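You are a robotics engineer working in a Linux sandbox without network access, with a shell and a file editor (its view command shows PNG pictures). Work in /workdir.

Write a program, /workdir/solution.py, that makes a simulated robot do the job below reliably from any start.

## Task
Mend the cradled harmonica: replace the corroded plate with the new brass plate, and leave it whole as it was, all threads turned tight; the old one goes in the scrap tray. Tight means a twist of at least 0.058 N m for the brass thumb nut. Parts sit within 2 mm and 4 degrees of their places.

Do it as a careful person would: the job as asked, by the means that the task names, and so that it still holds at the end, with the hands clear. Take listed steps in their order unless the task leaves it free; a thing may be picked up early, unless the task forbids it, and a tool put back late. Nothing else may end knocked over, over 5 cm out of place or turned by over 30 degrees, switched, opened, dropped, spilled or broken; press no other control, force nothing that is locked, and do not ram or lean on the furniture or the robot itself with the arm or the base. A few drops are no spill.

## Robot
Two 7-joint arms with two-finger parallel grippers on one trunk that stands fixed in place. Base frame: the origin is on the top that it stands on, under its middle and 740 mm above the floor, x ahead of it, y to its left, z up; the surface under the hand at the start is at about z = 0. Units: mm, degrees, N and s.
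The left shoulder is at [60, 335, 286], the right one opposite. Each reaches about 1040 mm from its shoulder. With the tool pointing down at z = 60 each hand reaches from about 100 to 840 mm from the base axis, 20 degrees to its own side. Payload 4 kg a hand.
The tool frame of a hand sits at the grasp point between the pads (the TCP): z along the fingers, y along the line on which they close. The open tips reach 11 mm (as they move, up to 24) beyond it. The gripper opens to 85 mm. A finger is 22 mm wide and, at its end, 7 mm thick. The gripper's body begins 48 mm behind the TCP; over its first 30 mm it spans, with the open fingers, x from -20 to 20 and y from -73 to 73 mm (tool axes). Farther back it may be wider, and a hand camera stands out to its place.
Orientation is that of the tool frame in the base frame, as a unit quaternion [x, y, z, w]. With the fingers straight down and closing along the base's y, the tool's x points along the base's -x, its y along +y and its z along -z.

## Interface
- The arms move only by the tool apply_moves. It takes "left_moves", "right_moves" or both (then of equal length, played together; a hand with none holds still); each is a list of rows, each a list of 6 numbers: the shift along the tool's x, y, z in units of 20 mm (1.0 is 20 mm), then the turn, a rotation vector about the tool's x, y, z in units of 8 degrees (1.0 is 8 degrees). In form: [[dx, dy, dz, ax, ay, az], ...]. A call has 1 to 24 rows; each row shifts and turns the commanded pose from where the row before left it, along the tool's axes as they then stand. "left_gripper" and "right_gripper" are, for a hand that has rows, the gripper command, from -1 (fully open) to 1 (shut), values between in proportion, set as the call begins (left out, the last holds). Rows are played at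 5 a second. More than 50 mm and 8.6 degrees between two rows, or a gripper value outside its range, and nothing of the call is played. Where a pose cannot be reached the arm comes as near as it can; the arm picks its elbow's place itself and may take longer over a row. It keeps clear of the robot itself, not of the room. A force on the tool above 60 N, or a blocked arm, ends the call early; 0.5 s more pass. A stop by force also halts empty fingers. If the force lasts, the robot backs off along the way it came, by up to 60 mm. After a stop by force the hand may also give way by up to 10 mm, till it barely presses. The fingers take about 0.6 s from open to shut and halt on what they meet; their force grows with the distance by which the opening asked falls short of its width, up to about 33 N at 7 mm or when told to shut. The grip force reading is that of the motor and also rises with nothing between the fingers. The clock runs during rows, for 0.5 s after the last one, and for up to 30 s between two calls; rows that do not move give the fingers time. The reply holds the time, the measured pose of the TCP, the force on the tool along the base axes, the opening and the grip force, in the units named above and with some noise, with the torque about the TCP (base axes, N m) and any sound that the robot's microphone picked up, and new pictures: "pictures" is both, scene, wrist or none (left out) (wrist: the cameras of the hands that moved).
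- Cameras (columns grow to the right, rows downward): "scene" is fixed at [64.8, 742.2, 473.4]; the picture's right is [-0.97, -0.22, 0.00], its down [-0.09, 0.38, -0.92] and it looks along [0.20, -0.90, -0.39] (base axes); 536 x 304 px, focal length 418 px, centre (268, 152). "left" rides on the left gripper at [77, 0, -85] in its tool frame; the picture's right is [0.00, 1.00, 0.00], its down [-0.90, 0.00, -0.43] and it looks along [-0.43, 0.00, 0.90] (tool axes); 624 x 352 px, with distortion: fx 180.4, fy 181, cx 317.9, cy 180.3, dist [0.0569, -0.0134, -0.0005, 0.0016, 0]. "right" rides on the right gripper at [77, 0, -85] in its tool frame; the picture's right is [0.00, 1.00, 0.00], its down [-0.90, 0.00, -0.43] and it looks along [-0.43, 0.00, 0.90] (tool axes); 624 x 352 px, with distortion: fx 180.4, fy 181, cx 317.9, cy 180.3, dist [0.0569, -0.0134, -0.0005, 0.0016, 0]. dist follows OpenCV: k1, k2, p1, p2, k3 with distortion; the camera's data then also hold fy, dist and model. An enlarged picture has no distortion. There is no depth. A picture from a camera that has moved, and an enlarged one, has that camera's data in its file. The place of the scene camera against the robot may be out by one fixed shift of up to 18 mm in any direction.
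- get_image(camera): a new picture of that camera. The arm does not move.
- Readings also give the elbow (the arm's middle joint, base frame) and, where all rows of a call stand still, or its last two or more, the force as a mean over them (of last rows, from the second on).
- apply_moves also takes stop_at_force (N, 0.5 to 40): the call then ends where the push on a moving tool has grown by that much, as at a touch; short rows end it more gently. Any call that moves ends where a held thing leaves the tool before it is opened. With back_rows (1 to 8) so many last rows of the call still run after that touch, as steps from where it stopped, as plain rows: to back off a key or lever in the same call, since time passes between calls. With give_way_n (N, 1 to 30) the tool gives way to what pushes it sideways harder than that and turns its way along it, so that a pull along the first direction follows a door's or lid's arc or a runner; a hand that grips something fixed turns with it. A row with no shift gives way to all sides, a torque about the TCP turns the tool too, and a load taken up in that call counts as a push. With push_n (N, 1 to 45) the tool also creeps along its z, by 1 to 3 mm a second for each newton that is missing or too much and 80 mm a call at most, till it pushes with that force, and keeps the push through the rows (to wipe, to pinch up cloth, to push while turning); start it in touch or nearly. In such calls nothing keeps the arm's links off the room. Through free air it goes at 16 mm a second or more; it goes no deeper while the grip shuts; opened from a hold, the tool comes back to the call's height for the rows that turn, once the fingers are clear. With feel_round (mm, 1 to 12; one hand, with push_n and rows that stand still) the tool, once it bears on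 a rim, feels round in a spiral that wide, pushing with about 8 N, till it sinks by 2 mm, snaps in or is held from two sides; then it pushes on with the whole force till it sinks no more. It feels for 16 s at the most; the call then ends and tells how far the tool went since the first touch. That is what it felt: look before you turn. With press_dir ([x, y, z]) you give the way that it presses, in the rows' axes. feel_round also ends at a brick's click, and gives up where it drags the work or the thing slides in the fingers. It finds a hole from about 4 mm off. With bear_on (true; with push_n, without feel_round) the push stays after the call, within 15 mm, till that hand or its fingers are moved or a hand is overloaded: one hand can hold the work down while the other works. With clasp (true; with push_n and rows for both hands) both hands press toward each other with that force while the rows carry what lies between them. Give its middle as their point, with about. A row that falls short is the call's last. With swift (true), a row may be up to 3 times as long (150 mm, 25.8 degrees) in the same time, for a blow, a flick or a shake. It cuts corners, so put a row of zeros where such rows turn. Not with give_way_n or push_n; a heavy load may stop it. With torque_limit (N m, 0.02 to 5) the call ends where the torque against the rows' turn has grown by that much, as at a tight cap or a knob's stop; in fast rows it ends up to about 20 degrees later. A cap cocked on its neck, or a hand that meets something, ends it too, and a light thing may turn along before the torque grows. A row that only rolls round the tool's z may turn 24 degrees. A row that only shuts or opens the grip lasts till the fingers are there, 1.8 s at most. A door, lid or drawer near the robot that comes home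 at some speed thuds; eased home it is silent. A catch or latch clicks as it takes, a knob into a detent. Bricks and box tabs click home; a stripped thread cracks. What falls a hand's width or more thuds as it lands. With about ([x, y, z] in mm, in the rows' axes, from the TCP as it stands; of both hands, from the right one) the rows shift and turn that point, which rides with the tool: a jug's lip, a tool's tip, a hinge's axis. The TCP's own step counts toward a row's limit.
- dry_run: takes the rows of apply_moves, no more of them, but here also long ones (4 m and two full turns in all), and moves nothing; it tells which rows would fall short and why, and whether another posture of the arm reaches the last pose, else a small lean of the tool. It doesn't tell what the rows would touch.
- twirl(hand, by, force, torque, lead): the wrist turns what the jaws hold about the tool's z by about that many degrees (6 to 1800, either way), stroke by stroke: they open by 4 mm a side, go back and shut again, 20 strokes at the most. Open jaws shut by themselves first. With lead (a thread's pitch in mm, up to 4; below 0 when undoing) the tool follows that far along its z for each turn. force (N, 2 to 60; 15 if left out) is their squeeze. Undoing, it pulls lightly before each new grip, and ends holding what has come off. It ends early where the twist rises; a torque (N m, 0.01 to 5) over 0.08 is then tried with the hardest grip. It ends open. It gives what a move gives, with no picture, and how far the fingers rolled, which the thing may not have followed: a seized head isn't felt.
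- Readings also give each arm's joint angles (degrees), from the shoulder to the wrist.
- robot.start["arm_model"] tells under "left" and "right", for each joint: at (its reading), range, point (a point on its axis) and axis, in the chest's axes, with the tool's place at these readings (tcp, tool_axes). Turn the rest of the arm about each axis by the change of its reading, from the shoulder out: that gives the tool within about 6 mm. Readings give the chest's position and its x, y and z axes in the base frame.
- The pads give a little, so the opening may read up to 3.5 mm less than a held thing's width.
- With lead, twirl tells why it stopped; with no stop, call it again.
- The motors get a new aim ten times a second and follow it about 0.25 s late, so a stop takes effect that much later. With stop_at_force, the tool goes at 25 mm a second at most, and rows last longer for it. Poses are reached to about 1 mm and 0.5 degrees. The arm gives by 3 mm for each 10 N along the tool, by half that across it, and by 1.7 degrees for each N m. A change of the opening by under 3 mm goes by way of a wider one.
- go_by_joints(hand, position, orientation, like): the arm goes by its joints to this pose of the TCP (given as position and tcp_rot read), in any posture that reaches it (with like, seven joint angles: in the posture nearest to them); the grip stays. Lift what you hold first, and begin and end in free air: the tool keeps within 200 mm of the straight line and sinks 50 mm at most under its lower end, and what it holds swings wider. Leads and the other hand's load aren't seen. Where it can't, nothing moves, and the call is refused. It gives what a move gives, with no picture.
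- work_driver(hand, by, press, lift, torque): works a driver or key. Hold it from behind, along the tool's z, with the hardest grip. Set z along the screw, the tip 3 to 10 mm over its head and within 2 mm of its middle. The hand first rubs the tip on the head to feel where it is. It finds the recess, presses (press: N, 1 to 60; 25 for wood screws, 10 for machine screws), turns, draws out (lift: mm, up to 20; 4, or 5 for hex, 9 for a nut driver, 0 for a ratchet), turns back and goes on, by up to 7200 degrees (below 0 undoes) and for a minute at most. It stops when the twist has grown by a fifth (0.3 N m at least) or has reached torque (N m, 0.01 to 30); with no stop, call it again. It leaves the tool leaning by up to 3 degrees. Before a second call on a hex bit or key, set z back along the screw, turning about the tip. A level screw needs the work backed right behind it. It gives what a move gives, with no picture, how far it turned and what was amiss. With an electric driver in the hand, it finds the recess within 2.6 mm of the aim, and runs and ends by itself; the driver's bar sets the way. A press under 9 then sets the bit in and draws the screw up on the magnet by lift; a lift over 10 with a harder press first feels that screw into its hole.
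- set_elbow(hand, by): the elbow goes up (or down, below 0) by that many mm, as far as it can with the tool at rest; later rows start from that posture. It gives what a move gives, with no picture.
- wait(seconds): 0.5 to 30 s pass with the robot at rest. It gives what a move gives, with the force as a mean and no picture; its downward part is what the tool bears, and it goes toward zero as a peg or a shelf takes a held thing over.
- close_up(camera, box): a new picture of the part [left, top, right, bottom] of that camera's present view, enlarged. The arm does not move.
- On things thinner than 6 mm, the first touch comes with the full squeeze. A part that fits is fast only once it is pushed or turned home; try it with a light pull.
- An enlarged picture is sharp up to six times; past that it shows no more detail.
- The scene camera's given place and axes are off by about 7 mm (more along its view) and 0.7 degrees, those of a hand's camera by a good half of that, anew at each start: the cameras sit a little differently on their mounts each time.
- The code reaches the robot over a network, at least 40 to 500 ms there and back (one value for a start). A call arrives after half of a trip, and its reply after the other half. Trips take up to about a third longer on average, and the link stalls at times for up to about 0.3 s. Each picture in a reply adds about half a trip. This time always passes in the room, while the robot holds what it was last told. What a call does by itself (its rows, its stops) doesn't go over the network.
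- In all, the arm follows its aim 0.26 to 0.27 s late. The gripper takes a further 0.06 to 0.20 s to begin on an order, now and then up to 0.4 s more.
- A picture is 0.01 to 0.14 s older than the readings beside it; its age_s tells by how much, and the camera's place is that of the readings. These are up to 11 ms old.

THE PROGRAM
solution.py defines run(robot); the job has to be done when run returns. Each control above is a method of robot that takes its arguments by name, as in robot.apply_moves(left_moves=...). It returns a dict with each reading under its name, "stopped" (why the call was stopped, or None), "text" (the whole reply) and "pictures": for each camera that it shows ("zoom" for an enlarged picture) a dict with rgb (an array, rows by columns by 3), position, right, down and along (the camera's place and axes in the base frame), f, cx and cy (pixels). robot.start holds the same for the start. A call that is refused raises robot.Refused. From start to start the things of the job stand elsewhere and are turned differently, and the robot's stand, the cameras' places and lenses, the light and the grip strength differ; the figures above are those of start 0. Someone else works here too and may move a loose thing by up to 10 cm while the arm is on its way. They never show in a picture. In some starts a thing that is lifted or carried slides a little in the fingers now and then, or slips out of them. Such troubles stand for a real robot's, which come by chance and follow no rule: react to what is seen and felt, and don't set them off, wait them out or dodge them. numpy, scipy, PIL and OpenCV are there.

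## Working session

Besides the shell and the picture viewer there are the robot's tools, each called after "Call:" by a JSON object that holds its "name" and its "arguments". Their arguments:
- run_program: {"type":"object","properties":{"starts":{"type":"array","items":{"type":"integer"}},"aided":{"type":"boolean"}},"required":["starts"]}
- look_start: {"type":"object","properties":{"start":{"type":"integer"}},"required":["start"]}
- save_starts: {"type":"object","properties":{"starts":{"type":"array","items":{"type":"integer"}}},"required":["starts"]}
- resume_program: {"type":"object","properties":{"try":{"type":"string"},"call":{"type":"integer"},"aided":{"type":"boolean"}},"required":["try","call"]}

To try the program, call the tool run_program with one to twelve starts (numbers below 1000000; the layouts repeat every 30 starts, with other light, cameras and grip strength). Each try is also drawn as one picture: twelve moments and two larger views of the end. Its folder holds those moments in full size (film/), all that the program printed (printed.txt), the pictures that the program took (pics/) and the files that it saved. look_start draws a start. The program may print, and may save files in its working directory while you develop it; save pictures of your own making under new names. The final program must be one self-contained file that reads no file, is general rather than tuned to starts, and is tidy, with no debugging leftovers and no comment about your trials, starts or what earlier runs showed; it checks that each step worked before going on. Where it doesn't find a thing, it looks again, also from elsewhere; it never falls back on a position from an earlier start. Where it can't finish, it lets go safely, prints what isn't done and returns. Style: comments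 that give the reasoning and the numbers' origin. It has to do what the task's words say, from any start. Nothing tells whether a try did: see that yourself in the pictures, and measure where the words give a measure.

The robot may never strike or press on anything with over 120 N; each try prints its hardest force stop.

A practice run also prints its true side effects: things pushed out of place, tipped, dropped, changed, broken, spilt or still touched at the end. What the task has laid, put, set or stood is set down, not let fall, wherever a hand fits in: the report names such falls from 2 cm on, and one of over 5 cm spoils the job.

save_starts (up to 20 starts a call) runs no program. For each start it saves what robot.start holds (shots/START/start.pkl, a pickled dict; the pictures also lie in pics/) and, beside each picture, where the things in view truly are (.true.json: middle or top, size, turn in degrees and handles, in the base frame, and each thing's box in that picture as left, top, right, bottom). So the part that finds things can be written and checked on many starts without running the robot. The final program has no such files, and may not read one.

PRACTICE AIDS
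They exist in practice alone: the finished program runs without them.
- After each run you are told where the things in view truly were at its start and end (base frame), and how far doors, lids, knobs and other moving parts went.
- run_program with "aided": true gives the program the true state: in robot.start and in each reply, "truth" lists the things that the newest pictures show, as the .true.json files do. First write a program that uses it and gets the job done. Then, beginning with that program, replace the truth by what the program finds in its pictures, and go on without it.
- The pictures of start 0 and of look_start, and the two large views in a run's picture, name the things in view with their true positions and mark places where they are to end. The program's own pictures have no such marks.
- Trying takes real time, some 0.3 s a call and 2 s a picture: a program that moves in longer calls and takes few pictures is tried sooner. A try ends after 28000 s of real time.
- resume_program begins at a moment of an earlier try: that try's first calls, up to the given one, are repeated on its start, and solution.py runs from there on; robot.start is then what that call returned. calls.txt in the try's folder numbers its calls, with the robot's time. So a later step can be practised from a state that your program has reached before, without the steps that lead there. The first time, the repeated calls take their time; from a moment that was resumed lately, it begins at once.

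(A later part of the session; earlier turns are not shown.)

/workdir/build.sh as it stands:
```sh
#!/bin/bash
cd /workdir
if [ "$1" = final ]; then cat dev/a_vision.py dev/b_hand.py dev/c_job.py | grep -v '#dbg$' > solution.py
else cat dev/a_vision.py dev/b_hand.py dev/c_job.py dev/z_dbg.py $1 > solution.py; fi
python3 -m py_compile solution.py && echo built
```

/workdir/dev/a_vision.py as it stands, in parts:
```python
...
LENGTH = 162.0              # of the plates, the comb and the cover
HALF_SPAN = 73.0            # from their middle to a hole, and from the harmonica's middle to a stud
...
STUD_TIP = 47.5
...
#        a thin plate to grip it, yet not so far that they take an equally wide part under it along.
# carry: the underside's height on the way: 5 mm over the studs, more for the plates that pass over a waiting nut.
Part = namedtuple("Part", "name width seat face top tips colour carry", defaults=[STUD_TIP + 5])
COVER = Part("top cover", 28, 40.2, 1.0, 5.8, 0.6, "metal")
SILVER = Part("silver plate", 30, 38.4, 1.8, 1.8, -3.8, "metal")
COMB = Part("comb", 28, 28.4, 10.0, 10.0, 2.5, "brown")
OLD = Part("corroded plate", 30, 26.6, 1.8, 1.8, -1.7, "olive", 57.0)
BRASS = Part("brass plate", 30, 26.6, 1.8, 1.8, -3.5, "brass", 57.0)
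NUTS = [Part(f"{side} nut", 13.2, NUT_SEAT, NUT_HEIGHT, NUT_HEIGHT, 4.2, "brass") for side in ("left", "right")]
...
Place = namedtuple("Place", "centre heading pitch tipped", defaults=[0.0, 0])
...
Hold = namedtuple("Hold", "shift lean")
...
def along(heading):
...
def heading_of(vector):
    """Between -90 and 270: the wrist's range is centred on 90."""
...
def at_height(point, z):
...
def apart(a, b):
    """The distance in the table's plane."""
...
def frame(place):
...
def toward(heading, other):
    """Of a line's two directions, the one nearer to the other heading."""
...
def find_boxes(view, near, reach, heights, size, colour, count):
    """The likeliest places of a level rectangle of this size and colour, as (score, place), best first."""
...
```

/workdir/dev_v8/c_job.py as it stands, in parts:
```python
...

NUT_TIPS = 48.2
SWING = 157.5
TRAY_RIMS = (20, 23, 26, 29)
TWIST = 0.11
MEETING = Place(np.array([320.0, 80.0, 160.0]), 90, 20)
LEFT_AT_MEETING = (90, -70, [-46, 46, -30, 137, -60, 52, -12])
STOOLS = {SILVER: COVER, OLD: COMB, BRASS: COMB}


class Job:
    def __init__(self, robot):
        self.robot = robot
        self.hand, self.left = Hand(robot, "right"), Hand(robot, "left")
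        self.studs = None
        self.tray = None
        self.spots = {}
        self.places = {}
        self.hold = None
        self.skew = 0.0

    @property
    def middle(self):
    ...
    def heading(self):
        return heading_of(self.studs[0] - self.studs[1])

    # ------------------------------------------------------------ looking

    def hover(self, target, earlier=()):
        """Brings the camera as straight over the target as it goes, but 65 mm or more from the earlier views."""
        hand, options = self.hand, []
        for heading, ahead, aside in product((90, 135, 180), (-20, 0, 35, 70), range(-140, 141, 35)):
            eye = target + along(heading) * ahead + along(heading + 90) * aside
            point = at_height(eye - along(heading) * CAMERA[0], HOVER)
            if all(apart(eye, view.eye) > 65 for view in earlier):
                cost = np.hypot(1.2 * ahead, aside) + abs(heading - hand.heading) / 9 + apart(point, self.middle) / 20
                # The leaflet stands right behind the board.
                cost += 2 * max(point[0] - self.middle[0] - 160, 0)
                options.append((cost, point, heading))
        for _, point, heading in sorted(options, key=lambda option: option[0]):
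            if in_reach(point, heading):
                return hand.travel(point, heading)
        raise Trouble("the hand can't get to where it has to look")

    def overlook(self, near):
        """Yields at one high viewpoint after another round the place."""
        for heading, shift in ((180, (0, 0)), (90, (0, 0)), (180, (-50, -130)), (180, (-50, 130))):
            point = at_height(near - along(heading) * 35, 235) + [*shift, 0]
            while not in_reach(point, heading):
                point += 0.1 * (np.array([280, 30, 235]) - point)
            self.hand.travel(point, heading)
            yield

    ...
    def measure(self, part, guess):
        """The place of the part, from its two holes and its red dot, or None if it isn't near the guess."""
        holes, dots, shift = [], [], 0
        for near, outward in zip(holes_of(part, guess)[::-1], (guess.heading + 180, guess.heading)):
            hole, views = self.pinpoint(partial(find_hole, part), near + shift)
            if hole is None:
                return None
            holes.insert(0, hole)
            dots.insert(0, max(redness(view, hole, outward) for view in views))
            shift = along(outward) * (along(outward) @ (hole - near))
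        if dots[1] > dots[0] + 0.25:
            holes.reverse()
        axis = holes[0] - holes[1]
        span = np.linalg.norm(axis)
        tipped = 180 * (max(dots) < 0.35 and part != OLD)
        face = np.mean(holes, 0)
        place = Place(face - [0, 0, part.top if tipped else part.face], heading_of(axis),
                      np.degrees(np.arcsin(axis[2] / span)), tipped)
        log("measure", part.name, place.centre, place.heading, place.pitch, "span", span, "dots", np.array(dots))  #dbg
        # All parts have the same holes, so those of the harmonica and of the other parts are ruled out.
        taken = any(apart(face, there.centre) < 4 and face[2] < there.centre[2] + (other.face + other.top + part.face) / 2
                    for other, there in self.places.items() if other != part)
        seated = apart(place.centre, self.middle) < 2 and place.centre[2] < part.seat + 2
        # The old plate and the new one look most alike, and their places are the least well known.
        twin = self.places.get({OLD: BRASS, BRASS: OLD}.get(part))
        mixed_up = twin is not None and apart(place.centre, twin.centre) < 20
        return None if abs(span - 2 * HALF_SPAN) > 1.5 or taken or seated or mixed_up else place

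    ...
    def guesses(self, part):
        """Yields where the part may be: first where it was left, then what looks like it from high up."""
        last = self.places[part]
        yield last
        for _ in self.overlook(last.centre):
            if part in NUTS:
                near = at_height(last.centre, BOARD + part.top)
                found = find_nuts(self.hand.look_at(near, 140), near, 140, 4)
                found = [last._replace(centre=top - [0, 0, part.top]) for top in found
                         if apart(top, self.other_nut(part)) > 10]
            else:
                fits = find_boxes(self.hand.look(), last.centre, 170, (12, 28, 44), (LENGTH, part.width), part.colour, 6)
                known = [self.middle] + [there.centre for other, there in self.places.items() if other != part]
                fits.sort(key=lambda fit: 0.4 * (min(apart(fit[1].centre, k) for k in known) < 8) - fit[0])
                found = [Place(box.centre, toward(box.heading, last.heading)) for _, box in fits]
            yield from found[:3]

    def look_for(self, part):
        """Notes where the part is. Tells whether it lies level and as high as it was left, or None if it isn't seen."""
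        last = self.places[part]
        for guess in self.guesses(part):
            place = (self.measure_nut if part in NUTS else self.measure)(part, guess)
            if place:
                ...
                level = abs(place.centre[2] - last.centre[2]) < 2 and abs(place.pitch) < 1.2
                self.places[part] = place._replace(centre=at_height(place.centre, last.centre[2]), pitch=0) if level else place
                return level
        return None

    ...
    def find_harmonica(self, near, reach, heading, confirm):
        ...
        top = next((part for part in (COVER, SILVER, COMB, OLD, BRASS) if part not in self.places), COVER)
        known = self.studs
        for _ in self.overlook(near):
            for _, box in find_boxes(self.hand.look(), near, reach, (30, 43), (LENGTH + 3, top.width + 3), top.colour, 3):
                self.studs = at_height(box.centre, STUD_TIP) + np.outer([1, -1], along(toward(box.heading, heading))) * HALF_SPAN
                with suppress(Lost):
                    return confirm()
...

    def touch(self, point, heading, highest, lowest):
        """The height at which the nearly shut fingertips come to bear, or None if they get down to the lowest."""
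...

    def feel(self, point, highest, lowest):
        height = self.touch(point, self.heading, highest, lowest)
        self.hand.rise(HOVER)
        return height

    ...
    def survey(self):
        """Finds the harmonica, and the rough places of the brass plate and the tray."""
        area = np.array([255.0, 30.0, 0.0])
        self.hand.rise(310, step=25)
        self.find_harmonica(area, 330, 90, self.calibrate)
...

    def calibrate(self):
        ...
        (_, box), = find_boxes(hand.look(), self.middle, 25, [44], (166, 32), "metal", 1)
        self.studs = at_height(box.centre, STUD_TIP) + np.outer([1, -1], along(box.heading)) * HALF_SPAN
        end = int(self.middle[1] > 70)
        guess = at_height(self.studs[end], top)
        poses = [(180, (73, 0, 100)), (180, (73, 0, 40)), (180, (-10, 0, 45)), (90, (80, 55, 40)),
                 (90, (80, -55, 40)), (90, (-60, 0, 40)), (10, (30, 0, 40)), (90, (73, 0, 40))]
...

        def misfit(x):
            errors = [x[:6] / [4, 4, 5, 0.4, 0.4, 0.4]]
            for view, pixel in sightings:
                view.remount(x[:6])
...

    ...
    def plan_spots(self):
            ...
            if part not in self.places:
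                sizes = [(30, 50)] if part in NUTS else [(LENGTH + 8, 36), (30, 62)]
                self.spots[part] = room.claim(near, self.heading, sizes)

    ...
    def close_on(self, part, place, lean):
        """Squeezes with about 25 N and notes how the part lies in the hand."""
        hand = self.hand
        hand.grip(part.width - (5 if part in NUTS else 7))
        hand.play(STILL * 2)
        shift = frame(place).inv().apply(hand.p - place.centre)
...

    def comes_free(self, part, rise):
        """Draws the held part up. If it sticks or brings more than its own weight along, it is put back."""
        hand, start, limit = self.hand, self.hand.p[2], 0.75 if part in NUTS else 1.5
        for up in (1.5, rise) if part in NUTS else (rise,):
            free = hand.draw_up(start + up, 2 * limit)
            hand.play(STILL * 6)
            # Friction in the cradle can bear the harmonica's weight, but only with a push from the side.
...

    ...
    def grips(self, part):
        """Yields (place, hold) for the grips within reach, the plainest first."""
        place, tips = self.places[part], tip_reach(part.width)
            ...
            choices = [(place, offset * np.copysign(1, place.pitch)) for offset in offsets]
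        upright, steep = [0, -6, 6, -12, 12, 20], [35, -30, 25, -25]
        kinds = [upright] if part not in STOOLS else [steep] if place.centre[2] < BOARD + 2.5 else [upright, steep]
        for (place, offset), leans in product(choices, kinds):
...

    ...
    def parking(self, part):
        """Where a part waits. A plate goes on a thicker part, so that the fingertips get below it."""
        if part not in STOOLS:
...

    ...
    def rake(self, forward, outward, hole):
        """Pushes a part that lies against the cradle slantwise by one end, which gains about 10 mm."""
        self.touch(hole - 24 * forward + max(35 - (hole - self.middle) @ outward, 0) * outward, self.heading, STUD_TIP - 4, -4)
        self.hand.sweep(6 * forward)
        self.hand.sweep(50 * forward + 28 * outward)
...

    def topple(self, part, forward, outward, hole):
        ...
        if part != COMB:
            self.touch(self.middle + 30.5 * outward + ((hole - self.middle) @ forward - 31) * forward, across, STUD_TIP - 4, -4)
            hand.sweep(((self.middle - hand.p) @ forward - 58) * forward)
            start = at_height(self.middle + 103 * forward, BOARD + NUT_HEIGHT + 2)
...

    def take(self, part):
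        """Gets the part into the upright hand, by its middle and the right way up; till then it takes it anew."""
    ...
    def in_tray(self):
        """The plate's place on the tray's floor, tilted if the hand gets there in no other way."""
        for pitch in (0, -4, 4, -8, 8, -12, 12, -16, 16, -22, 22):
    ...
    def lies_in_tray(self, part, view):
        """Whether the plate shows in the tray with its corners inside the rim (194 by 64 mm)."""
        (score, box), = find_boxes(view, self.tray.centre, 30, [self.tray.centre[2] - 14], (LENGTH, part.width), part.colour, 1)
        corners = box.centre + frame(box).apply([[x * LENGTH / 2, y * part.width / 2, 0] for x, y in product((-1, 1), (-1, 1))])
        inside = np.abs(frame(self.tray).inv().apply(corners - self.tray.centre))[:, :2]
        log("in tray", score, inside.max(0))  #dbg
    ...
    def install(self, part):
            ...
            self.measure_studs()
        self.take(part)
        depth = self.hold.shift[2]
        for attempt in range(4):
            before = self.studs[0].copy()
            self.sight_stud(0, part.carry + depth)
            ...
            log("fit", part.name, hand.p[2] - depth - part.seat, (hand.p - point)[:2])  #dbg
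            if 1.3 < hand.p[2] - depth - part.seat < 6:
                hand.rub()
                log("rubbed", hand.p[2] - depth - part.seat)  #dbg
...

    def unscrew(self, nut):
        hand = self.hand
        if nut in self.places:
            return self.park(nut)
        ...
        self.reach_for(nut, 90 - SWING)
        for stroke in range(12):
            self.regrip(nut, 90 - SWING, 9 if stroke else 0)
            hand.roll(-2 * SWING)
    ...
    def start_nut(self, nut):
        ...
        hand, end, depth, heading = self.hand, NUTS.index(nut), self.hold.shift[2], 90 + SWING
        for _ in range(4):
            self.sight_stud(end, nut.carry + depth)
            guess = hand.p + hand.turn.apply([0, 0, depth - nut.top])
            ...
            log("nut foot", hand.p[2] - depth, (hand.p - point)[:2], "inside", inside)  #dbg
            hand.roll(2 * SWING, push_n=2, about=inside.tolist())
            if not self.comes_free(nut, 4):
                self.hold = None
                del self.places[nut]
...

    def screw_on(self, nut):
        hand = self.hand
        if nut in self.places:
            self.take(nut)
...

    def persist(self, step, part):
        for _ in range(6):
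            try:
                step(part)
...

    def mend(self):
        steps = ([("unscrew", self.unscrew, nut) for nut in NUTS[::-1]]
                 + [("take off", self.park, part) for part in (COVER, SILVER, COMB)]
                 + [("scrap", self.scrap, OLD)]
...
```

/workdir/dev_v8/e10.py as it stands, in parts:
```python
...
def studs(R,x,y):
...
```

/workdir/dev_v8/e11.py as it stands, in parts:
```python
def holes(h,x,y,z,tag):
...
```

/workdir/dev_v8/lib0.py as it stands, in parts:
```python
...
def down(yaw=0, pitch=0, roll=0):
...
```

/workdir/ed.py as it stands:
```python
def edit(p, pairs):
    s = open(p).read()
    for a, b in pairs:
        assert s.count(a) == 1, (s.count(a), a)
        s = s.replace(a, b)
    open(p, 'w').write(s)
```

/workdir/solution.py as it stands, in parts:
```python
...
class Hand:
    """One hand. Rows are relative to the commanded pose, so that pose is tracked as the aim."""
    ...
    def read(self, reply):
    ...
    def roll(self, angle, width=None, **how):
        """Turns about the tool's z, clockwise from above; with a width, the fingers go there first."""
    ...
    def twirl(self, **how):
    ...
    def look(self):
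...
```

```bash
cd /workdir; python3 - <<'EOF'
from ed import edit
edit('dev/a_vision.py',[("5 mm over the studs, more for the plates that pass over a waiting nut.","5 mm over the studs, or more where the fingertips pass over them too.")])
edit('dev/c_job.py',[
('''NUT_TIPS = 48.2
SWING = 157.5
TRAY_RIMS = (20, 23, 26, 29)
TWIST = 0.11
MEETING = Place(np.array([320.0, 80.0, 160.0]), 90, 20)
LEFT_AT_MEETING = (90, -70, [-46, 46, -30, 137, -60, 52, -12])
STOOLS = {SILVER: COVER, OLD: COMB, BRASS: COMB}


class Job:
    def __init__(self, robot):
        self.robot = robot
        self.hand, self.left = Hand(robot, "right"), Hand(robot, "left")
        self.studs = None
        self.tray = None
        self.spots = {}
        self.places = {}
        self.hold = None
        self.skew = 0.0
''','''NUT_TIPS = 48.2                 # the fingertips' height while they turn a nut: 2 mm over the cover's hump
SWING = 157.5                   # half a stroke; the last joint goes 175 degrees each way
TWIST = 0.11                    # N m: the 0.058 asked for, plus twice the noise of the torque reading
TRAY_RIMS = (20, 23, 26, 29)    # the tray is 20 mm high and may stand on the table, the board or both
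# A free place within both arms' reach for turning a part over, and the left hand's heading, lean and joints there.
MEETING = Place(np.array([320.0, 80.0, 160.0]), 90, 20)
LEFT_AT_MEETING = (90, -70, [-46, 46, -30, 137, -60, 52, -12])
# A plate that lies flat on the board is thinner than the fingertips' chamfer, so it waits on a thicker part.
STOOLS = {SILVER: COVER, OLD: COMB, BRASS: COMB}


class Job:
    """What is known of the things, and the steps. Each step can be begun anew after a setback."""

    def __init__(self, robot):
        self.robot = robot
        self.hand, self.left = Hand(robot, "right"), Hand(robot, "left")
        self.studs = None   # their tips, first the one at the red dots
        self.tray = None    # the place of its rim
        self.spots = {}     # where on the board the parts are to wait
        self.places = {}    # where the parts that aren't on the harmonica were last seen or left
        self.hold = None    # how the part in the right hand lies there
        self.skew = 0.0     # the sideways error that the camera has left after its mount is fitted
'''),
('''                cost = np.hypot(1.2 * ahead, aside) + abs(heading - hand.heading) / 9 + apart(point, self.middle) / 20
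                # The leaflet stands right behind the board.
''','''                # A straight view counts most, then little turning, then staying over the board.
                cost = np.hypot(1.2 * ahead, aside) + abs(heading - hand.heading) / 9 + apart(point, self.middle) / 20
                # The board ends 160 mm behind the harmonica, and the leaflet stands there.
'''),
('''        """Yields at one high viewpoint after another round the place."""''',
 '''        """Yields at one viewpoint after another round the place, high enough to see the whole board."""'''),
('''        if dots[1] > dots[0] + 0.25:
            holes.reverse()
''','''        # A dot gives a redness of 0.5 or more, a plain end about 0.1. It is on the upper face only.
        if dots[1] > dots[0] + 0.25:
            holes.reverse()
'''),
('''        taken = any(apart(face, there.centre) < 4 and face[2] < there.centre[2] + (other.face + other.top + part.face) / 2
                    for other, there in self.places.items() if other != part)
''','''        taken = any(face[2] < there.centre[2] + (other.face + other.top + part.face) / 2
                    for other, there in self.places.items() if other != part and apart(face, there.centre) < 4)
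'''),
('''                fits = find_boxes(self.hand.look(), last.centre, 170, (12, 28, 44), (LENGTH, part.width), part.colour, 6)
''','''                # It may lie on the board, on the cradle or on the stack; where other parts lie comes last.
                size = (LENGTH, part.width)
                fits = find_boxes(self.hand.look(), last.centre, 170, (12, 28, 44), size, part.colour, 6)
'''),
('''                self.places[part] = place._replace(centre=at_height(place.centre, last.centre[2]), pitch=0) if level else place
                return level
''','''                if level:
                    place = place._replace(centre=at_height(place.centre, last.centre[2]), pitch=0)
                self.places[part] = place
                return level
'''),
('''        """Notes where the part is. Tells whether it lies level and as high as it was left, or None if it isn't seen."""''',
 '''        """Notes where the part is. Tells whether it lies level and as high as it was left; None if it isn't seen."""'''),
('''        known = self.studs
        for _ in self.overlook(near):
            for _, box in find_boxes(self.hand.look(), near, reach, (30, 43), (LENGTH + 3, top.width + 3), top.colour, 3):
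                self.studs = at_height(box.centre, STUD_TIP) + np.outer([1, -1], along(toward(box.heading, heading))) * HALF_SPAN
''','''        known, size = self.studs, (LENGTH + 3, top.width + 3)
        for _ in self.overlook(near):
            for _, box in find_boxes(self.hand.look(), near, reach, (30, 43), size, top.colour, 3):
                self.place_studs(box.centre, toward(box.heading, heading))
'''),
('''        self.studs = at_height(box.centre, STUD_TIP) + np.outer([1, -1], along(box.heading)) * HALF_SPAN
        end = int(self.middle[1] > 70)
        guess = at_height(self.studs[end], top)
''','''        self.place_studs(box.centre, box.heading)
        # The nut in easier reach is seen from near and far, from all sides and in all parts of the picture.
        end = int(self.middle[1] > 70)
        guess = at_height(self.studs[end], top)
'''),
('''        return heading_of(self.studs[0] - self.studs[1])
''','''        return heading_of(self.studs[0] - self.studs[1])

    def place_studs(self, middle, heading):
        self.studs = at_height(middle, STUD_TIP) + np.outer([1, -1], along(heading)) * HALF_SPAN
'''),
('''        def misfit(x):
''','''        def misfit(x):
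            # Each error in units of its likely size: 4 mm and 0.4 degrees for the mount, 0.1 mm for a sighting.
'''),
('''    def feel(self, point, highest, lowest):
''','''    def feel(self, point, highest, lowest):
        """Like touch, and the hand rises again."""
'''),
('''        area = np.array([255.0, 30.0, 0.0])
''','''        area = np.array([255.0, 30.0, 0.0])  # the table before the robot is searched 330 mm round this point
'''),
('''                sizes = [(30, 50)] if part in NUTS else [(LENGTH + 8, 36), (30, 62)]
''','''                # Room for the part and for the open fingers at its middle, with 4 mm to spare.
                sizes = [(30, 50)] if part in NUTS else [(LENGTH + 8, 36), (30, 62)]
'''),
('''        """Draws the held part up. If it sticks or brings more than its own weight along, it is put back."""
''','''        """Draws the held part up. If it sticks or brings more than its own weight along, it is put back.

        With the noise of the reading, a free nut pulls with 0.5 N at the most and a free plate with 1 N.
        """
'''),
('''        """Yields (place, hold) for the grips within reach, the plainest first."""''',
 '''        """Yields (place, hold, whether it is upright and in the middle) for the grips in reach, the best first."""'''),
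('''        upright, steep = [0, -6, 6, -12, 12, 20], [35, -30, 25, -25]
''','''        # Small leans only help the reach. A steep one brings the pads' corners down to a plate that lies flat.
        upright, steep = [0, -6, 6, -12, 12, 20], [35, -30, 25, -25]
'''),
('''        """Where a part waits. A plate goes on a thicker part, so that the fingertips get below it."""''','''        """Where a part waits."""'''),
('''        hand = self.hand
        back, ahead = (Hold(''','''        hand = self.hand
        # The leans add up to 85 degrees; the nut's own weight does the rest.
        back, ahead = (Hold('''),
('''        self.touch(hole - 24 * forward + max(35 - (hole - self.middle) @ outward, 0) * outward, self.heading, STUD_TIP - 4, -4)
''','''        # The fingers come down 5 mm behind the part's end, and clear of the cradle, which is 36 mm wide.
        behind = hole - 24 * forward + max(35 - (hole - self.middle) @ outward, 0) * outward
        self.touch(behind, self.heading, STUD_TIP - 4, -4)
'''),
('''            self.touch(self.middle + 30.5 * outward + ((hole - self.middle) @ forward - 31) * forward, across, STUD_TIP - 4, -4)
''','''            # The stack leaves the fingers no room behind a thin part, so it is first pushed out past the cradle's end.
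            behind = self.middle + 30.5 * outward + ((hole - self.middle) @ forward - 31) * forward
            self.touch(behind, across, STUD_TIP - 4, -4)
'''),
('''        """The plate's place on the tray's floor, tilted if the hand gets there in no other way."""''',
 '''        """The plate's place on the tray's floor, 16 mm under the rim; tilted if the hand gets there no other way."""'''),
('''        (score, box), = find_boxes(view, self.tray.centre, 30, [self.tray.centre[2] - 14], (LENGTH, part.width), part.colour, 1)
        corners = box.centre + frame(box).apply([[x * LENGTH / 2, y * part.width / 2, 0] for x, y in product((-1, 1), (-1, 1))])
''','''        size, face = (LENGTH, part.width), self.tray.centre[2] - 14
        (score, box), = find_boxes(view, self.tray.centre, 30, [face], size, part.colour, 1)
        corners = box.centre + frame(box).apply(list(product((-0.5, 0.5), (-0.5, 0.5), [0])) * np.r_[size, 0])
'''),
('''        self.take(part)
        depth = self.hold.shift[2]
''','''        self.take(part)
        depth = self.hold.shift[2]
        # Studs and holes are seen at the same place in the picture, so that the camera's errors cancel.
'''),
('''            if 1.3 < hand.p[2] - depth - part.seat < 6:
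''','''            # More than 6 mm too high it is on the studs' tips; less, and it has caught on the cradle's rim.
            if 1.3 < hand.p[2] - depth - part.seat < 6:
'''),
('''    def unscrew(self, nut):
''','''    def unscrew(self, nut):
        """Undoes a nut and puts it on the board."""
'''),
('''        for stroke in range(12):
''','''        # The first stroke has the hardest grip, to break the nut loose. Six turns of thread take seven strokes.
        for stroke in range(12):
'''),
('''            hand.roll(2 * SWING, push_n=2, about=inside.tolist())
''','''            hand.roll(2 * SWING, push_n=2, about=inside.tolist())
            # The thread has taken if a light pull doesn't get the nut off again.
'''),
('''    def screw_on(self, nut):
''','''    def screw_on(self, nut):
        """Runs a nut down till it bears, twists it tight, and feels that it sits on the cover."""
'''),
('''        for _ in range(4):
            reply = hand.twirl(''','''        # It is tight when the full twist is reached while the fingers roll no farther than their pads give.
        for _ in range(4):
            reply = hand.twirl('''),
('''    def persist(self, step, part):
''','''    def persist(self, step, part):
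        """Tries a step up to six times; tells whether it got done."""
'''),
('''    def mend(self):
''','''    def mend(self):
        """The whole job. Where a step can't be done, the hand lets go and the steps left are named."""
'''),
])
EOF
./build.sh final; awk 'length>120 {print FNR": "length}' solution.py; wc -l solution.py; grep -n -E "\b(log|state|trace|Logged)\(" solution.py | grep -v np.log; python3 - <<'EOF'
import ast,re,collections
src=open('/workdir/solution.py').read(); t=ast.parse(src)
names=collections.Counter(re.findall(r'[A-Za-z_]\w*', re.sub(r'""".*?"""|#.*?\n','',src,flags=re.S)))
for n in ast.walk(t):
    if isinstance(n,(ast.FunctionDef,ast.ClassDef)) and names[n.name]<2: print('unused def',n.name)
    if isinstance(n,ast.FunctionDef):
        st={x.id for x in ast.walk(n) if isinstance(x,ast.Name) and isinstance(x.ctx,ast.Store)}|{a.arg for a in n.args.args}
        ld={x.id for x in ast.walk(n) if isinstance(x,ast.Name) and isinstance(x.ctx,ast.Load)}
        if st-ld-{'_','self'}: print(n.name, st-ld-{'_','self'})
for n in t.body:
    if isinstance(n,ast.Assign):
        for x in ast.walk(n.targets[0]):
            if isinstance(x,ast.Name) and names[x.id]<2: print('unused const',x.id)
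EOF
```

```text
built
1499 solution.py
unused def run
```

```bash
cd /workdir; python3 - <<'EOF'
from ed import edit
edit('dev/c_job.py',[("less, and it has caught on the cradle's rim.","less, and it has caught on the way down."),
("# The board ends 160 mm behind the harmonica, and the leaflet stands there.","# Beyond the board's far edge, some 160 mm behind the harmonica, the leaflet stands upright.")])
EOF
./build.sh final; cp solution.py final_v1.py
```

```text
built
```

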